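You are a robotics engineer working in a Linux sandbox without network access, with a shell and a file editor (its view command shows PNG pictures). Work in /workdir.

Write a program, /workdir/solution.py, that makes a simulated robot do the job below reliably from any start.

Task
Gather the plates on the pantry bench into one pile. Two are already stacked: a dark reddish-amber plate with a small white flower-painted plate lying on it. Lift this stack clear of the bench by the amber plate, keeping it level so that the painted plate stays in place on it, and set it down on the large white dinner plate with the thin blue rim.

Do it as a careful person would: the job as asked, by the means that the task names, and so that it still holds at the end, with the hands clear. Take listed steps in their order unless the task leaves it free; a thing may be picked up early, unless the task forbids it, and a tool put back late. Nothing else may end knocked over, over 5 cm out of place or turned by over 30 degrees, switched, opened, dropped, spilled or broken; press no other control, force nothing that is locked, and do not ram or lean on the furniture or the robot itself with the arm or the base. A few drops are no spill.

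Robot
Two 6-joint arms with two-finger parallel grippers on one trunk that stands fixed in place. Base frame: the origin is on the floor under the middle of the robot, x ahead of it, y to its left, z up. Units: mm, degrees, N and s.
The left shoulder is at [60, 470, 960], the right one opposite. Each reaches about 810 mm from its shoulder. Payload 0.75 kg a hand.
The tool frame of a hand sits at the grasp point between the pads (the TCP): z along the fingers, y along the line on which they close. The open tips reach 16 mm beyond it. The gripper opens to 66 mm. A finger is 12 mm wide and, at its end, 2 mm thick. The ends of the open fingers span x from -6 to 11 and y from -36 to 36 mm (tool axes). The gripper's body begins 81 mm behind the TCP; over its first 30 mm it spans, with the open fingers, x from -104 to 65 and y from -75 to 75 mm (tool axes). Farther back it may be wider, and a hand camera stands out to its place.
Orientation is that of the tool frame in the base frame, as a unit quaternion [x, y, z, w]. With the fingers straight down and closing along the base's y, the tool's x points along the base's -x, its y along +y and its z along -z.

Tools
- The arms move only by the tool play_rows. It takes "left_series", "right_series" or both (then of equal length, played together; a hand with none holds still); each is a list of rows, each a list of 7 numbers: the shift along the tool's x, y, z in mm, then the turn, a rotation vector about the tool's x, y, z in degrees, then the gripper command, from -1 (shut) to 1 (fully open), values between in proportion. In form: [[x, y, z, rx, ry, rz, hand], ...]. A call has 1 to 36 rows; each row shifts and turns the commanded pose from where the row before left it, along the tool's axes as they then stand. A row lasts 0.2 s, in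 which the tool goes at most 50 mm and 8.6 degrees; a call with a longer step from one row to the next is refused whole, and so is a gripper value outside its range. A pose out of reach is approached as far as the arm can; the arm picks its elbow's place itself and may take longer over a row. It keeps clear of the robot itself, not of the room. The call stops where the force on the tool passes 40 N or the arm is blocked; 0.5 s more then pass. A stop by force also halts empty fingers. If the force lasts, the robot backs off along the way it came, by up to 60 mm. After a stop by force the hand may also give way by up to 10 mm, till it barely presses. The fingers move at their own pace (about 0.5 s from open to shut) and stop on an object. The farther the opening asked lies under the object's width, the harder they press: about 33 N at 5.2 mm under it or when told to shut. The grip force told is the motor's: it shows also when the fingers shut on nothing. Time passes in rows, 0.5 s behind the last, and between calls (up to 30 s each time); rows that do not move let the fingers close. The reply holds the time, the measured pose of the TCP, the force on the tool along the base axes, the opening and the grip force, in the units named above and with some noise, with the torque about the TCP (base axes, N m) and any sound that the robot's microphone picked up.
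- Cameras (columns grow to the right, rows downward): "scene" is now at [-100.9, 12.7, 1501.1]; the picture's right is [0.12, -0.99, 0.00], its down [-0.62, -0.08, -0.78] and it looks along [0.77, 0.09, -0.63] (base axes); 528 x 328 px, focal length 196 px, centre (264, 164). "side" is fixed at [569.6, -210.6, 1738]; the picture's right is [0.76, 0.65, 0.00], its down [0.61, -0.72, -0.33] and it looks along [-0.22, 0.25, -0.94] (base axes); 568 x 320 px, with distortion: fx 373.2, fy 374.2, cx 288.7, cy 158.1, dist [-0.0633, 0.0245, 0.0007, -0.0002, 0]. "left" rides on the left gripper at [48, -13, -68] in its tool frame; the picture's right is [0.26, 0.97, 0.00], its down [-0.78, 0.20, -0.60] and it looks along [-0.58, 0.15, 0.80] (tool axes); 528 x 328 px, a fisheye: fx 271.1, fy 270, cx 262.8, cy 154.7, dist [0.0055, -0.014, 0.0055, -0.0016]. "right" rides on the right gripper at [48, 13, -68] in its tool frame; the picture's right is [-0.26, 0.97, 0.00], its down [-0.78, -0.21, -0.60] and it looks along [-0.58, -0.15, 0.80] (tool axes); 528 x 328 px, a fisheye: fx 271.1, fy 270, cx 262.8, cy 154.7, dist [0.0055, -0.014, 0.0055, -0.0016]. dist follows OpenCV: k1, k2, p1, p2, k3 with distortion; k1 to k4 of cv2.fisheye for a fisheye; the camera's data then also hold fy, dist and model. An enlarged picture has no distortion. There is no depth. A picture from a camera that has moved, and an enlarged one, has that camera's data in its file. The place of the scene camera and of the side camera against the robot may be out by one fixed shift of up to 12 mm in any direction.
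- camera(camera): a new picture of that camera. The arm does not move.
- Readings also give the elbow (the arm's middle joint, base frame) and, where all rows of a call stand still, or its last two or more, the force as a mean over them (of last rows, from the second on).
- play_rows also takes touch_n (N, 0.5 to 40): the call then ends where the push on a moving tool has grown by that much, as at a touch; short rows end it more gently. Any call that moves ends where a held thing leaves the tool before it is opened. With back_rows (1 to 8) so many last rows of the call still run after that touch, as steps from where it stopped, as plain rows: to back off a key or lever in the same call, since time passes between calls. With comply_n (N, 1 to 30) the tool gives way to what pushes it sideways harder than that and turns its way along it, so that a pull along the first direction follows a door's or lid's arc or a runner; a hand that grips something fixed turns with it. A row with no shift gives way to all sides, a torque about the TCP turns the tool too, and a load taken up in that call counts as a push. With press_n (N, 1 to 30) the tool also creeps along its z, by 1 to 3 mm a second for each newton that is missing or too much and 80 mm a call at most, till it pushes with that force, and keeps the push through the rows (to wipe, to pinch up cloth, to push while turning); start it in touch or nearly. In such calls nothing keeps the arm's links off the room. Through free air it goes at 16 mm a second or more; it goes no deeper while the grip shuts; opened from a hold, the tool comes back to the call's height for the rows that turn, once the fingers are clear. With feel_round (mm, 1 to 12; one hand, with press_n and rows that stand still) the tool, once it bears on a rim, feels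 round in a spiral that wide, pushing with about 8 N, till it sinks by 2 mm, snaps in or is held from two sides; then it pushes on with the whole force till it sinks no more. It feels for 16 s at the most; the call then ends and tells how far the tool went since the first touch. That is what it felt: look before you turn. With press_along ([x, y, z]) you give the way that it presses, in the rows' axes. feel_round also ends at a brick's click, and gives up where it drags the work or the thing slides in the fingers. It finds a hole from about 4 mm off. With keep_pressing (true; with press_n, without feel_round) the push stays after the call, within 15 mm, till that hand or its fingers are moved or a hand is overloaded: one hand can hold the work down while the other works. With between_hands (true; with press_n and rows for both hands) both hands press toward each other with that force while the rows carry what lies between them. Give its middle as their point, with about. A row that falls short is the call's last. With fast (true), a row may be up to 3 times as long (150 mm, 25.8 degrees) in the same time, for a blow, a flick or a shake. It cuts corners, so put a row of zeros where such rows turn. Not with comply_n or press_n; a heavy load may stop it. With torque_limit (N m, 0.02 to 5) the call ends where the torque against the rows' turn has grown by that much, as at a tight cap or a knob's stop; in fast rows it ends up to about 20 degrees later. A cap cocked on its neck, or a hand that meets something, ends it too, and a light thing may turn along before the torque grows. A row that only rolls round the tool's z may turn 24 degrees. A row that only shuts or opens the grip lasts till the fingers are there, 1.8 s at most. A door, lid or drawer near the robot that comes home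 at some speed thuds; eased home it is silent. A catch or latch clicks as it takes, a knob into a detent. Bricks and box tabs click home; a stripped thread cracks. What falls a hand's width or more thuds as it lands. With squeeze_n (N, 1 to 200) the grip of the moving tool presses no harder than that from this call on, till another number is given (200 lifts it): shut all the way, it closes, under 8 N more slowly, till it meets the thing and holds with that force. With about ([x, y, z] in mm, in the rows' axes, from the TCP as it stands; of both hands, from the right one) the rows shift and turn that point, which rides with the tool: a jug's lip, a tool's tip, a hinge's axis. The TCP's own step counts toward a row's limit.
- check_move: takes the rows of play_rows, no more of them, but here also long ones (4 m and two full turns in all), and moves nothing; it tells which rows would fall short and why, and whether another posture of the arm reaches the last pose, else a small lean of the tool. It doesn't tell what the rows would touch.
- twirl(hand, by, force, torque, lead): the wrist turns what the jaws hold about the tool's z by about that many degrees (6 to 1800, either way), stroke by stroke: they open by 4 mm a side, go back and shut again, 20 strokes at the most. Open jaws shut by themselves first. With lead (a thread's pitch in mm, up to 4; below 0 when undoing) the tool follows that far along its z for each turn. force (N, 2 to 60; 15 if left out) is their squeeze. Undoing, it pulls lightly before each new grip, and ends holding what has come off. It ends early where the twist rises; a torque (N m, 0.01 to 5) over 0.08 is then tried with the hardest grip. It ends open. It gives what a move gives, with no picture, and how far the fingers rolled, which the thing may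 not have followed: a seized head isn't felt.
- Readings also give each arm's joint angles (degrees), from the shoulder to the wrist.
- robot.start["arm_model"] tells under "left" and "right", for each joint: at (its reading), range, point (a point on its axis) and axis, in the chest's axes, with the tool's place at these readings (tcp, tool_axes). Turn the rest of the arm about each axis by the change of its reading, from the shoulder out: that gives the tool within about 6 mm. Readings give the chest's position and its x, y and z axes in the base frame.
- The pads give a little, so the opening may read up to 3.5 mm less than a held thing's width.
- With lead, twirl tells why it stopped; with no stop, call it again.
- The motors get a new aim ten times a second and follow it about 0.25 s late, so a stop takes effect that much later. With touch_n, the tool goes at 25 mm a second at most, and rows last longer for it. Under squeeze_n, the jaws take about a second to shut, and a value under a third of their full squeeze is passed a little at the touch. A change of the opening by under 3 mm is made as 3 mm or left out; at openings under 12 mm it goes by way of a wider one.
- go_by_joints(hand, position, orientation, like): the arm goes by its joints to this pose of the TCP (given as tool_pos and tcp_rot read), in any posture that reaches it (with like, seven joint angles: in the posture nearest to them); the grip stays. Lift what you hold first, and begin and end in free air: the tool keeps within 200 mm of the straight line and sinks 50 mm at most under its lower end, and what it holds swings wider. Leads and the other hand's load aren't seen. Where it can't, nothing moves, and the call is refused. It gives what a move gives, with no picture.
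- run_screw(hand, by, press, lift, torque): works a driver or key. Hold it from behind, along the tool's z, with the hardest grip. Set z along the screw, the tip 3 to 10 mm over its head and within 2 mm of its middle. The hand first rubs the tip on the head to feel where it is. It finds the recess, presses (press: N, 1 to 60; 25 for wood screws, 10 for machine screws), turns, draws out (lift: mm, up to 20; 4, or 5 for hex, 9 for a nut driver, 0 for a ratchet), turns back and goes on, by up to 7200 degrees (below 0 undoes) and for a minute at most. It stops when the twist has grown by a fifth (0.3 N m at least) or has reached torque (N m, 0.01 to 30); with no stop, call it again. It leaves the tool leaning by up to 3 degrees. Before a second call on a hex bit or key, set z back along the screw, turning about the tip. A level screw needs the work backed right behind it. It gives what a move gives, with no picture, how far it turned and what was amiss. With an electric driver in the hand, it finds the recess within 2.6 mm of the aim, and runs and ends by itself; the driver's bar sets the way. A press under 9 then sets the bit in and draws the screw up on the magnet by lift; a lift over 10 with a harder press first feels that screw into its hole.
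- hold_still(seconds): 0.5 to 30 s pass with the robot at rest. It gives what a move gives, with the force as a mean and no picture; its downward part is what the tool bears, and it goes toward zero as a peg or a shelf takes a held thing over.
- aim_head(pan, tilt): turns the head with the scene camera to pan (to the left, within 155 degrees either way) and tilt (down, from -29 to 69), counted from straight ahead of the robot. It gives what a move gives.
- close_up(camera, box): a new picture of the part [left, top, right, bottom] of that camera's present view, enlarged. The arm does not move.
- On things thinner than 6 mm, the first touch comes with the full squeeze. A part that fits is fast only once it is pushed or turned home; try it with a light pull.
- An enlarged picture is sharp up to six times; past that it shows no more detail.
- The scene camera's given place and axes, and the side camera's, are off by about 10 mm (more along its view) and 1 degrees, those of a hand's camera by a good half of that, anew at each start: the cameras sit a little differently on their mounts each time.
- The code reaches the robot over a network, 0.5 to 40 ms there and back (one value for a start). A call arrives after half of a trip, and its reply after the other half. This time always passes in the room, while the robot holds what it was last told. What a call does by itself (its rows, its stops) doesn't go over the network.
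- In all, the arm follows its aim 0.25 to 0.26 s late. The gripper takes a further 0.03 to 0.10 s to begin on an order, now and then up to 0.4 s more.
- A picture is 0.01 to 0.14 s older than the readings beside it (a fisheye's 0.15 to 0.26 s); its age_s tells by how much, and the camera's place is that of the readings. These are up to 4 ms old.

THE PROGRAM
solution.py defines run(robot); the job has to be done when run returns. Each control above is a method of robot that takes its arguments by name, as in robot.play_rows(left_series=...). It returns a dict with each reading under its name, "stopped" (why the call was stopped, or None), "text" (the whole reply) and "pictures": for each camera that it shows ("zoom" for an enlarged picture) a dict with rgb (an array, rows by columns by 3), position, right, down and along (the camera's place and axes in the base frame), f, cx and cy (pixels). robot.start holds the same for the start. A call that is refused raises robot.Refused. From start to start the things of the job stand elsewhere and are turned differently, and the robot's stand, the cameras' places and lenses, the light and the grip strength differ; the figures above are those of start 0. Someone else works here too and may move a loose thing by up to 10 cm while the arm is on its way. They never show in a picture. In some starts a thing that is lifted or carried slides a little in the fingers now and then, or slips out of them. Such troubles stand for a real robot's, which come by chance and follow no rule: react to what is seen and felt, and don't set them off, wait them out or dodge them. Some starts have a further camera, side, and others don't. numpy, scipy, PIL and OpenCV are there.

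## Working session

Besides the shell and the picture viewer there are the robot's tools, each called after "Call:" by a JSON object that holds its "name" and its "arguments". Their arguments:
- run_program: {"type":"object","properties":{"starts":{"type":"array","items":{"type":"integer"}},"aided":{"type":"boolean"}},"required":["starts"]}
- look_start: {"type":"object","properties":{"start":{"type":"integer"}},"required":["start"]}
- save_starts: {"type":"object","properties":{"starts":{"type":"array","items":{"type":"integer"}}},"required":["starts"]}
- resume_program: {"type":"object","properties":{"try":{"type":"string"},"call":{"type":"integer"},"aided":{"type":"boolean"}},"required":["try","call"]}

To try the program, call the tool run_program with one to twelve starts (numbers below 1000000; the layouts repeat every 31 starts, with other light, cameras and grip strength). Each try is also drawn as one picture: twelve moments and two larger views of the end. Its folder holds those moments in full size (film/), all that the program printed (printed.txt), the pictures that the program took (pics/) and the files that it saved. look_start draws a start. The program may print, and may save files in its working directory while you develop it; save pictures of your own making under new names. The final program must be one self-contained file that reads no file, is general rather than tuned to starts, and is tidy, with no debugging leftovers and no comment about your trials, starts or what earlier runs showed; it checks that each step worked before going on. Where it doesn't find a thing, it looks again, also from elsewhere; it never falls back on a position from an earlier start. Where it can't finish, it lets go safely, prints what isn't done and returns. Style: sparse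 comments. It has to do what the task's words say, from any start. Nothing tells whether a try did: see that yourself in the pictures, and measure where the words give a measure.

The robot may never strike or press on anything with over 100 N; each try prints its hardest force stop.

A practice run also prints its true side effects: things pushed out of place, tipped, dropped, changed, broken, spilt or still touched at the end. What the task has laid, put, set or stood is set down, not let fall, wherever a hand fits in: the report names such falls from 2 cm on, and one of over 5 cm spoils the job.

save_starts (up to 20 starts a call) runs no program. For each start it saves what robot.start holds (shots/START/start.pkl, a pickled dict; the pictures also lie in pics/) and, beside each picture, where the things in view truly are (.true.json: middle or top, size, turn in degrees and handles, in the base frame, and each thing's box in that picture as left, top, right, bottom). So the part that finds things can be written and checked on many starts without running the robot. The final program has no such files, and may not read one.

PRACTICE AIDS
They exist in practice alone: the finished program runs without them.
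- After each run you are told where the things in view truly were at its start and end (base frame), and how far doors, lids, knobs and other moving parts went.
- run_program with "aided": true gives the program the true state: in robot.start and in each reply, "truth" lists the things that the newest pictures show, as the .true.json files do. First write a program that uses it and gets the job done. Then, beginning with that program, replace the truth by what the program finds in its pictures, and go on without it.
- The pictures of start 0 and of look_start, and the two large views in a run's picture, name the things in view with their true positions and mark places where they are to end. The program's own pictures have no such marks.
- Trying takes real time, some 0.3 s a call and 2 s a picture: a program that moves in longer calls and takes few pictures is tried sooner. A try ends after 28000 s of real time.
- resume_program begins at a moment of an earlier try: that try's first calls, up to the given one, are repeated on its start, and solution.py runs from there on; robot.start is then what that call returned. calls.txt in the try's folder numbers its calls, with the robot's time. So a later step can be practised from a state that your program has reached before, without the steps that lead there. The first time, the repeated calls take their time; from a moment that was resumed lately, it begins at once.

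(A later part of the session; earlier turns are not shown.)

Call:
{"name": "run_program", "arguments": {"starts": [1001,2047,3113,4290,5376,6458,7521,8694,9735,10862]}}

```text
start 1001: the program ran to its end; ended at 123 s after 100 calls; force stops 0; side effects: none; picture: runs/019_start1001/film.png
truly, at the start (base frame, mm): amber dessert plate middle [447.0, -90.0, 891.0], turned 90.0 degrees; dinner plate middle [422.0, 140.0, 892.0], turned -2.0 degrees; painted plate middle [447.0, -90.0, 891.0], turned 90.0 degrees; clay wine jug middle [400.0, 431.0, 945.0], turned -90.0 degrees; beaker of coffee beans middle [467.0, -400.0, 923.0], turned -90.0 degrees; coffee mill crank middle [593.0, -350.0, 1022.0], turned to 0.0 degrees (shut 0.0, open 360.0); burger press ram middle [730.0, 150.0, 1045.0], slid to 0.0 (shut 0.0, open 85.0); meat mincer crank middle [593.0, 500.0, 1022.0], turned to 0.0 degrees (shut 0.0, open 360.0)
truly, at the end (base frame, mm): amber dessert plate middle [423.0, 139.0, 896.0], turned 104.0 degrees; dinner plate middle [422.0, 140.0, 892.0], turned -2.0 degrees; clay wine jug middle [400.0, 431.0, 945.0], turned -90.0 degrees; lid middle [400.0, -650.0, 1004.0], turned -90.0 degrees; beaker of coffee beans middle [467.0, -400.0, 923.0], turned -90.0 degrees; screw jar of lentils middle [400.0, -650.0, 944.0], turned -90.0 degrees; meat mincer crank middle [593.0, 500.0, 1022.0], turned to 0.0 degrees (shut 0.0, open 360.0); coffee mill crank middle [593.0, -350.0, 1022.0], turned to 0.0 degrees (shut 0.0, open 360.0); steel oil can middle [400.0, 683.0, 943.0], turned -90.0 degrees; painted plate middle [424.0, 140.0, 896.0], turned 105.0 degrees
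truly, parts that move: coffee mill crank turns from 0 (shut) to 360 (open) degrees: 0 at the start, 0 to 0 on the way, 0 at the end; burger press ram slides from 0 (shut) to 85 (open) mm: 0 at the start, 0 to 0 on the way, 0 at the end; meat mincer crank turns from 0 (shut) to 360 (open) degrees: 0 at the start, 0 to 0 on the way, 0 at the end
The stack lies on the dinner plate.

start 2047: the program ran to its end; ended at 112 s after 90 calls; force stops 0; side effects: none; picture: runs/019_start2047/film.png
truly, at the start (base frame, mm): amber dessert plate middle [400.0, 24.0, 891.0], turned 90.0 degrees; dinner plate middle [410.0, 270.0, 892.0], turned -81.0 degrees; painted plate middle [400.0, 24.0, 891.0], turned 90.0 degrees; beaker of coffee beans middle [420.0, -286.0, 923.0], turned -90.0 degrees; clay wine jug middle [400.0, 481.0, 945.0], turned -90.0 degrees; coffee mill crank middle [593.0, -300.0, 1022.0], turned to 0.0 degrees (shut 0.0, open 360.0); meat mincer crank middle [593.0, 550.0, 1022.0], turned to 0.0 degrees (shut 0.0, open 360.0); burger press ram middle [730.0, 200.0, 1045.0], slid to 0.0 (shut 0.0, open 85.0)
truly, at the end (base frame, mm): amber dessert plate middle [412.0, 271.0, 896.0], turned 88.0 degrees; dinner plate middle [410.0, 270.0, 892.0], turned -81.0 degrees; lid middle [400.0, -600.0, 1004.0], turned -90.0 degrees; clay wine jug middle [400.0, 481.0, 945.0], turned -90.0 degrees; screw jar of lentils middle [400.0, -600.0, 944.0], turned -90.0 degrees; beaker of coffee beans middle [420.0, -286.0, 923.0], turned -90.0 degrees; painted plate middle [412.0, 271.0, 896.0], turned 88.0 degrees; coffee mill crank middle [593.0, -300.0, 1022.0], turned to 0.0 degrees (shut 0.0, open 360.0); lid middle [400.0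, -750.0, 1004.0], turned -90.0 degrees; meat mincer crank middle [593.0, 550.0, 1022.0], turned to 0.0 degrees (shut 0.0, open 360.0); screw jar of chickpeas middle [400.0, -750.0, 944.0], turned -90.0 degrees; steel oil can middle [400.0, 733.0, 943.0], turned -90.0 degrees; wine cask tap middle [60.0, 725.0, 912.0], turned to 0.0 degrees (shut 0.0, open 90.0)
truly, parts that move: coffee mill crank turns from 0 (shut) to 360 (open) degrees: 0 at the start, 0 to 0 on the way, 0 at the end; meat mincer crank turns from 0 (shut) to 360 (open) degrees: 0 at the start, 0 to 0 on the way, 0 at the end; burger press ram slides from 0 (shut) to 85 (open) mm: 0 at the start, 0 to 0 on the way, 0 at the end; wine cask tap turns from 0 (shut) to 90 (open) degrees: 0 at the start, 0 to 0 on the way, 0 at the end
The stack lies on the dinner plate.

start 3113: the program ran to its end; ended at 121 s after 97 calls; force stops 0; side effects: none; picture: runs/019_start3113/film.png
truly, at the start (base frame, mm): amber dessert plate middle [527.0, -90.0, 891.0], turned 90.0 degrees; dinner plate middle [440.0, 183.0, 892.0], turned 122.0 degrees; lid middle [400.0, -650.0, 1004.0], turned -90.0 degrees; lid middle [400.0, -800.0, 1004.0], turned -90.0 degrees; screw jar of lentils middle [400.0, -650.0, 944.0], turned -90.0 degrees; screw jar of chickpeas middle [400.0, -800.0, 944.0], turned -90.0 degrees; lid middle [400.0, -950.0, 1004.0], turned -90.0 degrees; screw jar of rice middle [400.0, -950.0, 944.0], turned -90.0 degrees; clay wine jug middle [400.0, 432.0, 945.0], turned -90.0 degrees; scale needle middle [664.0, -800.0, 985.0], turned to 0.0 degrees (shut -20.0, open 320.0); painted plate middle [527.0, -90.0, 891.0], turned 90.0 degrees; beaker of coffee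 beans middle [547.0, -400.0, 923.0], turned -90.0 degrees; scale pan middle [730.0, -800.0, 1132.0], slid to 0.0 (shut -1.0, open 21.0); burger press ram middle [730.0, 150.0, 1045.0], slid to 0.0 (shut 0.0, open 85.0); coffee mill crank middle [593.0, -350.0, 1022.0], turned to 0.0 degrees (shut 0.0, open 360.0); meat mincer crank middle [593.0, 500.0, 1022.0], turned to 0.0 degrees (shut 0.0, open 360.0)
truly, at the end (base frame, mm): amber dessert plate middle [441.0, 179.0, 896.0], turned 102.0 degrees; dinner plate middle [440.0, 183.0, 892.0], turned 122.0 degrees; clay wine jug middle [400.0, 432.0, 945.0], turned -90.0 degrees; lid middle [400.0, -650.0, 1004.0], turned -90.0 degrees; screw jar of lentils middle [400.0, -650.0, 944.0], turned -90.0 degrees; coffee mill crank middle [593.0, -350.0, 1022.0], turned to 0.0 degrees (shut 0.0, open 360.0); meat mincer crank middle [593.0, 500.0, 1022.0], turned to 0.0 degrees (shut 0.0, open 360.0); steel oil can middle [400.0, 684.0, 943.0], turned -90.0 degrees; beaker of coffee beans middle [547.0, -400.0, 923.0], turned -90.0 degrees; wine cask tap middle [60.0, 675.0, 912.0], turned to 0.0 degrees (shut 0.0, open 90.0); painted plate middle [441.0, 179.0, 896.0], turned 102.0 degrees; lid middle [400.0, -800.0, 1004.0], turned -90.0 degrees
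truly, parts that move: scale needle turns from -20 (shut) to 320 (open) degrees: 0 at the start, 0 to 0 on the way, 0 at the end; scale pan slides from -1 (shut) to 21 (open) mm: 0 at the start, 0 to 0 on the way, 0 at the end; burger press ram slides from 0 (shut) to 85 (open) mm: 0 at the start, 0 to 0 on the way, 0 at the end; coffee mill crank turns from 0 (shut) to 360 (open) degrees: 0 at the start, 0 to 0 on the way, 0 at the end; meat mincer crank turns from 0 (shut) to 360 (open) degrees: 0 at the start, 0 to 0 on the way, 0 at the end; wine cask tap turns from 0 (shut) to 90 (open) degrees: 0 at the start, 0 to 0 on the way, 0 at the end
The stack lies on the dinner plate.

start 4290: the program ran to its end; ended at 116 s after 94 calls; force stops 0; side effects: none; picture: runs/019_start4290/film.png
truly, at the start (base frame, mm): amber dessert plate middle [400.0, -72.0, 891.0], turned 90.0 degrees; dinner plate middle [402.0, 256.0, 892.0], turned 80.0 degrees; painted plate middle [400.0, -72.0, 891.0], turned 90.0 degrees; clay wine jug middle [400.0, 481.0, 945.0], turned -90.0 degrees; meat mincer crank middle [593.0, 550.0, 1022.0], turned to 0.0 degrees (shut 0.0, open 360.0); burger press ram middle [730.0, 200.0, 1045.0], slid to 0.0 (shut 0.0, open 85.0); beaker of coffee beans middle [420.0, -382.0, 923.0], turned -90.0 degrees; coffee mill crank middle [593.0, -300.0, 1022.0], turned to 0.0 degrees (shut 0.0, open 360.0); burger press lever middle [760.0, 151.0, 1230.0], turned to 0.0 degrees (shut 0.0, open 100.0)
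truly, at the end (base frame, mm): amber dessert plate middle [403.0, 255.0, 896.0], turned 100.0 degrees; dinner plate middle [402.0, 256.0, 892.0], turned 80.0 degrees; lid middle [400.0, -600.0, 1004.0], turned -90.0 degrees; clay wine jug middle [400.0, 481.0, 945.0], turned -90.0 degrees; beaker of coffee beans middle [420.0, -382.0, 923.0], turned -90.0 degrees; screw jar of lentils middle [400.0, -600.0, 944.0], turned -90.0 degrees; painted plate middle [402.0, 254.0, 896.0], turned 100.0 degrees; coffee mill crank middle [593.0, -300.0, 1022.0], turned to 0.0 degrees (shut 0.0, open 360.0); meat mincer crank middle [593.0, 550.0, 1022.0], turned to 0.0 degrees (shut 0.0, open 360.0); steel oil can middle [400.0, 733.0, 943.0], turned -90.0 degrees; screw jar of chickpeas middle [400.0, -750.0, 944.0], turned -90.0 degrees
truly, parts that move: meat mincer crank turns from 0 (shut) to 360 (open) degrees: 0 at the start, 0 to 0 on the way, 0 at the end; burger press ram slides from 0 (shut) to 85 (open) mm: 0 at the start, 0 to 0 on the way, 0 at the end; coffee mill crank turns from 0 (shut) to 360 (open) degrees: 0 at the start, 0 to 0 on the way, 0 at the end; burger press lever turns from 0 (shut) to 100 (open) degrees: 0 at the start, 0 to 0 on the way, 0 at the end; wine cask tap turns from 0 (shut) to 90 (open) degrees: 0 at the start, 0 to 0 on the way, 0 at the end
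The stack lies on the dinner plate.

start 5376: the program ran to its end; ended at 126 s after 101 calls; force stops 0; side effects: none; picture: runs/019_start5376/film.png
truly, at the start (base frame, mm): amber dessert plate middle [527.0, -90.0, 891.0], turned 90.0 degrees; dinner plate middle [440.0, 183.0, 892.0], turned 122.0 degrees; lid middle [400.0, -650.0, 1004.0], turned -90.0 degrees; lid middle [400.0, -800.0, 1004.0], turned -90.0 degrees; screw jar of lentils middle [400.0, -650.0, 944.0], turned -90.0 degrees; screw jar of chickpeas middle [400.0, -800.0, 944.0], turned -90.0 degrees; lid middle [400.0, -950.0, 1004.0], turned -90.0 degrees; clay wine jug middle [400.0, 432.0, 945.0], turned -90.0 degrees; screw jar of rice middle [400.0, -950.0, 944.0], turned -90.0 degrees; scale needle middle [664.0, -800.0, 985.0], turned to 0.0 degrees (shut -20.0, open 320.0); burger press ram middle [730.0, 150.0, 1045.0], slid to 0.0 (shut 0.0, open 85.0); painted plate middle [527.0, -90.0, 891.0], turned 90.0 degrees; meat mincer crank middle [593.0, 500.0, 1022.0], turned to 0.0 degrees (shut 0.0, open 360.0); beaker of coffee beans middle [547.0, -400.0, 923.0], turned -90.0 degrees; scale pan middle [730.0, -800.0, 1132.0], slid to 0.0 (shut -1.0, open 21.0); coffee mill crank middle [593.0, -350.0, 1022.0], turned to 0.0 degrees (shut 0.0, open 360.0)
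truly, at the end (base frame, mm): amber dessert plate middle [444.0, 178.0, 896.0], turned 103.0 degrees; dinner plate middle [440.0, 183.0, 892.0], turned 122.0 degrees; clay wine jug middle [400.0, 432.0, 945.0], turned -90.0 degrees; lid middle [400.0, -650.0, 1004.0], turned -90.0 degrees; screw jar of lentils middle [400.0, -650.0, 944.0], turned -90.0 degrees; coffee mill crank middle [593.0, -350.0, 1022.0], turned to 0.0 degrees (shut 0.0, open 360.0); meat mincer crank middle [593.0, 500.0, 1022.0], turned to 0.0 degrees (shut 0.0, open 360.0); steel oil can middle [400.0, 684.0, 943.0], turned -90.0 degrees; beaker of coffee beans middle [547.0, -400.0, 923.0], turned -90.0 degrees; wine cask tap middle [60.0, 675.0, 912.0], turned to 0.0 degrees (shut 0.0, open 90.0); painted plate middle [444.0, 178.0, 896.0], turned 103.0 degrees; lid middle [400.0, -800.0, 1004.0], turned -90.0 degrees
truly, parts that move: scale needle turns from -20 (shut) to 320 (open) degrees: 0 at the start, 0 to 0 on the way, 0 at the end; burger press ram slides from 0 (shut) to 85 (open) mm: 0 at the start, 0 to 0 on the way, 0 at the end; meat mincer crank turns from 0 (shut) to 360 (open) degrees: 0 at the start, 0 to 0 on the way, 0 at the end; scale pan slides from -1 (shut) to 21 (open) mm: 0 at the start, 0 to 0 on the way, 0 at the end; coffee mill crank turns from 0 (shut) to 360 (open) degrees: 0 at the start, 0 to 0 on the way, 0 at the end; wine cask tap turns from 0 (shut) to 90 (open) degrees: 0 at the start, 0 to 0 on the way, 0 at the end; burger press lever turns from 0 (shut) to 100 (open) degrees: 0 at the start, 0 to 0 on the way, 0 at the end
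The stack lies on the dinner plate.

start 6458: the program ran to its end; ended at 119 s after 99 calls; force stops 0; side effects: none; picture: runs/019_start6458/film.png
truly, at the start (base frame, mm): amber dessert plate middle [400.0, -33.0, 891.0], turned 90.0 degrees; dinner plate middle [438.0, 213.0, 892.0], turned 10.0 degrees; painted plate middle [400.0, -33.0, 891.0], turned 90.0 degrees; clay wine jug middle [400.0, 432.0, 945.0], turned -90.0 degrees; beaker of coffee beans middle [420.0, -343.0, 923.0], turned -90.0 degrees; coffee mill crank middle [593.0, -350.0, 1022.0], turned to 0.0 degrees (shut 0.0, open 360.0); meat mincer crank middle [593.0, 500.0, 1022.0], turned to 0.0 degrees (shut 0.0, open 360.0); burger press ram middle [730.0, 150.0, 1045.0], slid to 0.0 (shut 0.0, open 85.0)
truly, at the end (base frame, mm): amber dessert plate middle [439.0, 213.0, 896.0], turned 91.0 degrees; dinner plate middle [438.0, 213.0, 892.0], turned 10.0 degrees; clay wine jug middle [400.0, 432.0, 945.0], turned -90.0 degrees; lid middle [400.0, -650.0, 1004.0], turned -90.0 degrees; beaker of coffee beans middle [420.0, -343.0, 923.0], turned -90.0 degrees; meat mincer crank middle [593.0, 500.0, 1022.0], turned to 0.0 degrees (shut 0.0, open 360.0); screw jar of lentils middle [400.0, -650.0, 944.0], turned -90.0 degrees; coffee mill crank middle [593.0, -350.0, 1022.0], turned to 0.0 degrees (shut 0.0, open 360.0); painted plate middle [439.0, 214.0, 896.0], turned 91.0 degrees; steel oil can middle [400.0, 684.0, 943.0], turned -90.0 degrees; lid middle [400.0, -800.0, 1004.0], turned -90.0 degrees
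truly, parts that move: coffee mill crank turns from 0 (shut) to 360 (open) degrees: 0 at the start, 0 to 0 on the way, 0 at the end; meat mincer crank turns from 0 (shut) to 360 (open) degrees: 0 at the start, 0 to 0 on the way, 0 at the end; burger press ram slides from 0 (shut) to 85 (open) mm: 0 at the start, 0 to 0 on the way, 0 at the end; wine cask tap turns from 0 (shut) to 90 (open) degrees: 0 at the start, 0 to 0 on the way, 0 at the end
The stack lies on the dinner plate.

start 7521: the program ran to its end; ended at 113 s after 90 calls; force stops 0; side effects: none; picture: runs/019_start7521/film.png
truly, at the start (base frame, mm): amber dessert plate middle [400.0, -236.0, 891.0], turned 90.0 degrees; dinner plate middle [466.0, 53.0, 892.0], turned 58.0 degrees; painted plate middle [400.0, -236.0, 891.0], turned 90.0 degrees; coffee mill crank middle [593.0, -350.0, 1022.0], turned to 0.0 degrees (shut 0.0, open 360.0); clay wine jug middle [400.0, 431.0, 945.0], turned -90.0 degrees; beaker of coffee beans middle [420.0, -546.0, 923.0], turned -90.0 degrees
truly, at the end (base frame, mm): amber dessert plate middle [468.0, 53.0, 896.0], turned 89.0 degrees; dinner plate middle [466.0, 53.0, 892.0], turned 58.0 degrees; clay wine jug middle [400.0, 431.0, 945.0], turned -90.0 degrees; lid middle [400.0, -650.0, 1004.0], turned -90.0 degrees; beaker of coffee beans middle [420.0, -546.0, 923.0], turned -90.0 degrees; screw jar of lentils middle [400.0, -650.0, 944.0], turned -90.0 degrees; meat mincer crank middle [593.0, 500.0, 1022.0], turned to 0.0 degrees (shut 0.0, open 360.0); steel oil can middle [400.0, 683.0, 943.0], turned -90.0 degrees; coffee mill crank middle [593.0, -350.0, 1022.0], turned to 0.0 degrees (shut 0.0, open 360.0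); lid middle [400.0, -800.0, 1004.0], turned -90.0 degrees
truly, parts that move: coffee mill crank turns from 0 (shut) to 360 (open) degrees: 0 at the start, 0 to 0 on the way, 0 at the end; meat mincer crank turns from 0 (shut) to 360 (open) degrees: 0 at the start, 0 to 0 on the way, 0 at the end; burger press ram slides from 0 (shut) to 85 (open) mm: 0 at the start, 0 to 0 on the way, 0 at the end; burger press lever turns from 0 (shut) to 100 (open) degrees: 0 at the start, 0 to 0 on the way, 0 at the end
The stack lies on the dinner plate.

start 8694: the program ran to its end; ended at 120 s after 96 calls; force stops 0; side effects: none; picture: runs/019_start8694/film.png
truly, at the start (base frame, mm): amber dessert plate middle [450.0, -152.0, 891.0], turned 90.0 degrees; dinner plate middle [488.0, 157.0, 892.0], turned 27.0 degrees; lid middle [450.0, -700.0, 1004.0], turned -90.0 degrees; screw jar of chickpeas middle [450.0, -700.0, 944.0], turned -90.0 degrees; lid middle [450.0, -850.0, 1004.0], turned -90.0 degrees; screw jar of rice middle [450.0, -850.0, 944.0], turned -90.0 degrees; lid middle [450.0, -550.0, 1004.0], turned -90.0 degrees; screw jar of lentils middle [450.0, -550.0, 944.0], turned -90.0 degrees; beaker of coffee beans middle [470.0, -462.0, 923.0], turned -90.0 degrees; painted plate middle [450.0, -152.0, 891.0], turned 90.0 degrees; scale needle middle [714.0, -700.0, 985.0], turned to 0.0 degrees (shut -20.0, open 320.0); clay wine jug middle [450.0, 532.0, 945.0], turned -90.0 degrees
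truly, at the end (base frame, mm): amber dessert plate middle [485.0, 157.0, 896.0], turned 120.0 degrees; dinner plate middle [485.0, 155.0, 892.0], turned 27.0 degrees; lid middle [450.0, -550.0, 1004.0], turned -90.0 degrees; clay wine jug middle [450.0, 532.0, 945.0], turned -90.0 degrees; screw jar of lentils middle [450.0, -550.0, 944.0], turned -90.0 degrees; beaker of coffee beans middle [470.0, -462.0, 923.0], turned -90.0 degrees; lid middle [450.0, -700.0, 1004.0], turned -90.0 degrees; screw jar of chickpeas middle [450.0, -700.0, 944.0], turned -90.0 degrees; coffee mill crank middle [643.0, -250.0, 1022.0], turned to 0.0 degrees (shut 0.0, open 360.0); meat mincer crank middle [643.0, 600.0, 1022.0], turned to 0.0 degrees (shut 0.0, open 360.0); painted plate middle [486.0, 158.0, 896.0], turned 120.0 degrees
truly, parts that move: scale needle turns from -20 (shut) to 320 (open) degrees: 0 at the start, 0 to 0 on the way, 0 at the end; meat mincer crank turns from 0 (shut) to 360 (open) degrees: 0 at the start, 0 to 0 on the way, 0 at the end; coffee mill crank turns from 0 (shut) to 360 (open) degrees: 0 at the start, 0 to 0 on the way, 0 at the end; burger press ram slides from 0 (shut) to 85 (open) mm: 0 at the start, 0 to 0 on the way, 0 at the end
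The stack lies on the dinner plate.

start 9735: the program ran to its end; ended at 115 s after 93 calls; force stops 0; side effects: none; picture: runs/019_start9735/film.png
truly, at the start (base frame, mm): amber dessert plate middle [400.0, 24.0, 891.0], turned 90.0 degrees; dinner plate middle [410.0, 270.0, 892.0], turned -81.0 degrees; clay wine jug middle [400.0, 481.0, 945.0], turned -90.0 degrees; painted plate middle [400.0, 24.0, 891.0], turned 90.0 degrees; meat mincer crank middle [593.0, 550.0, 1022.0], turned to 0.0 degrees (shut 0.0, open 360.0); beaker of coffee beans middle [420.0, -286.0, 923.0], turned -90.0 degrees; steel oil can middle [400.0, 733.0, 943.0], turned -90.0 degrees; burger press ram middle [730.0, 200.0, 1045.0], slid to 0.0 (shut 0.0, open 85.0); coffee mill crank middle [593.0, -300.0, 1022.0], turned to 0.0 degrees (shut 0.0, open 360.0)
truly, at the end (base frame, mm): amber dessert plate middle [411.0, 270.0, 896.0], turned 96.0 degrees; dinner plate middle [410.0, 270.0, 892.0], turned -81.0 degrees; clay wine jug middle [400.0, 481.0, 945.0], turned -90.0 degrees; lid middle [400.0, -600.0, 1004.0], turned -90.0 degrees; screw jar of lentils middle [400.0, -600.0, 944.0], turned -90.0 degrees; beaker of coffee beans middle [420.0, -286.0, 923.0], turned -90.0 degrees; painted plate middle [411.0, 270.0, 896.0], turned 96.0 degrees; meat mincer crank middle [593.0, 550.0, 1022.0], turned to 0.0 degrees (shut 0.0, open 360.0); lid middle [400.0, -750.0, 1004.0], turned -90.0 degrees; coffee mill crank middle [593.0, -300.0, 1022.0], turned to 0.0 degrees (shut 0.0, open 360.0); steel oil can middle [400.0, 733.0, 943.0], turned -90.0 degrees; screw jar of chickpeas middle [400.0, -750.0, 944.0], turned -90.0 degrees
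truly, parts that move: meat mincer crank turns from 0 (shut) to 360 (open) degrees: 0 at the start, 0 to 0 on the way, 0 at the end; burger press ram slides from 0 (shut) to 85 (open) mm: 0 at the start, 0 to 0 on the way, 0 at the end; coffee mill crank turns from 0 (shut) to 360 (open) degrees: 0 at the start, 0 to 0 on the way, 0 at the end; wine cask tap turns from 0 (shut) to 90 (open) degrees: 0 at the start, 0 to 0 on the way, 0 at the end
The stack lies on the dinner plate.

start 10862: the program ran to its end; ended at 113 s after 91 calls; force stops 0; side effects: none; picture: runs/019_start10862/film.png
truly, at the start (base frame, mm): amber dessert plate middle [400.0, -72.0, 891.0], turned 90.0 degrees; dinner plate middle [402.0, 256.0, 892.0], turned 80.0 degrees; painted plate middle [400.0, -72.0, 891.0], turned 90.0 degrees; clay wine jug middle [400.0, 481.0, 945.0], turned -90.0 degrees; burger press ram middle [730.0, 200.0, 1045.0], slid to 0.0 (shut 0.0, open 85.0); meat mincer crank middle [593.0, 550.0, 1022.0], turned to 0.0 degrees (shut 0.0, open 360.0); beaker of coffee beans middle [420.0, -382.0, 923.0], turned -90.0 degrees; coffee mill crank middle [593.0, -300.0, 1022.0], turned to 0.0 degrees (shut 0.0, open 360.0); burger press lever middle [760.0, 151.0, 1230.0], turned to 0.0 degrees (shut 0.0, open 100.0)
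truly, at the end (base frame, mm): amber dessert plate middle [406.0, 255.0, 896.0], turned 97.0 degrees; dinner plate middle [402.0, 256.0, 892.0], turned 80.0 degrees; clay wine jug middle [400.0, 481.0, 945.0], turned -90.0 degrees; lid middle [400.0, -600.0, 1004.0], turned -90.0 degrees; beaker of coffee beans middle [420.0, -382.0, 923.0], turned -90.0 degrees; screw jar of lentils middle [400.0, -600.0, 944.0], turned -90.0 degrees; painted plate middle [405.0, 254.0, 896.0], turned 97.0 degrees; meat mincer crank middle [593.0, 550.0, 1022.0], turned to 0.0 degrees (shut 0.0, open 360.0); coffee mill crank middle [593.0, -300.0, 1022.0], turned to 0.0 degrees (shut 0.0, open 360.0); lid middle [400.0, -750.0, 1004.0], turned -90.0 degrees; steel oil can middle [400.0, 733.0, 943.0], turned -90.0 degrees; screw jar of chickpeas middle [400.0, -750.0, 944.0], turned -90.0 degrees; wine cask tap middle [60.0, 725.0, 912.0], turned to 0.0 degrees (shut 0.0, open 90.0)
truly, parts that move: burger press ram slides from 0 (shut) to 85 (open) mm: 0 at the start, 0 to 0 on the way, 0 at the end; meat mincer crank turns from 0 (shut) to 360 (open) degrees: 0 at the start, 0 to 0 on the way, 0 at the end; coffee mill crank turns from 0 (shut) to 360 (open) degrees: 0 at the start, 0 to 0 on the way, 0 at the end; burger press lever turns from 0 (shut) to 100 (open) degrees: 0 at the start, 0 to 0 on the way, 0 at the end; wine cask tap turns from 0 (shut) to 90 (open) degrees: 0 at the start, 0 to 0 on the way, 0 at the end
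The stack lies on the dinner plate.
```

```bash
cd /workdir && ls runs/019_start7521/pics | tail -6; fs=""; for d in runs/019_start*; do f=$(ls $d/pics/*.png | tail -1); fs="$fs $f"; done; echo $fs | tr ' ' '\n'; python3 - $fs <<'E'
import sys
from PIL import Image, ImageDraw
ims=[Image.open(f).convert('RGB') for f in sys.argv[1:]]
W,H=300,250
o=Image.new('RGB',(W*5,H*2))
for i,(im,f) in enumerate(zip(ims,sys.argv[1:])):
    im.thumbnail((W,H)); o.paste(im,((i%5)*W,(i//5)*H)); ImageDraw.Draw(o).text(((i%5)*W+3,(i//5)*H+3),f.split('/')[1],fill=(255,0,0))
o.save('v/ends.png')
E
```

```text
106_zoom.json
106_zoom.png
107_zoom.json
107_zoom.png
109_zoom.json
109_zoom.png
runs/019_start1001/pics/119_zoom.png
runs/019_start10862/pics/108_zoom.png
runs/019_start2047/pics/108_zoom.png
runs/019_start3113/pics/116_zoom.png
runs/019_start4290/pics/113_zoom.png
runs/019_start5376/pics/121_zoom.png
runs/019_start6458/pics/117_zoom.png
runs/019_start7521/pics/109_zoom.png
runs/019_start8694/pics/114_zoom.png
runs/019_start9735/pics/111_zoom.png
```

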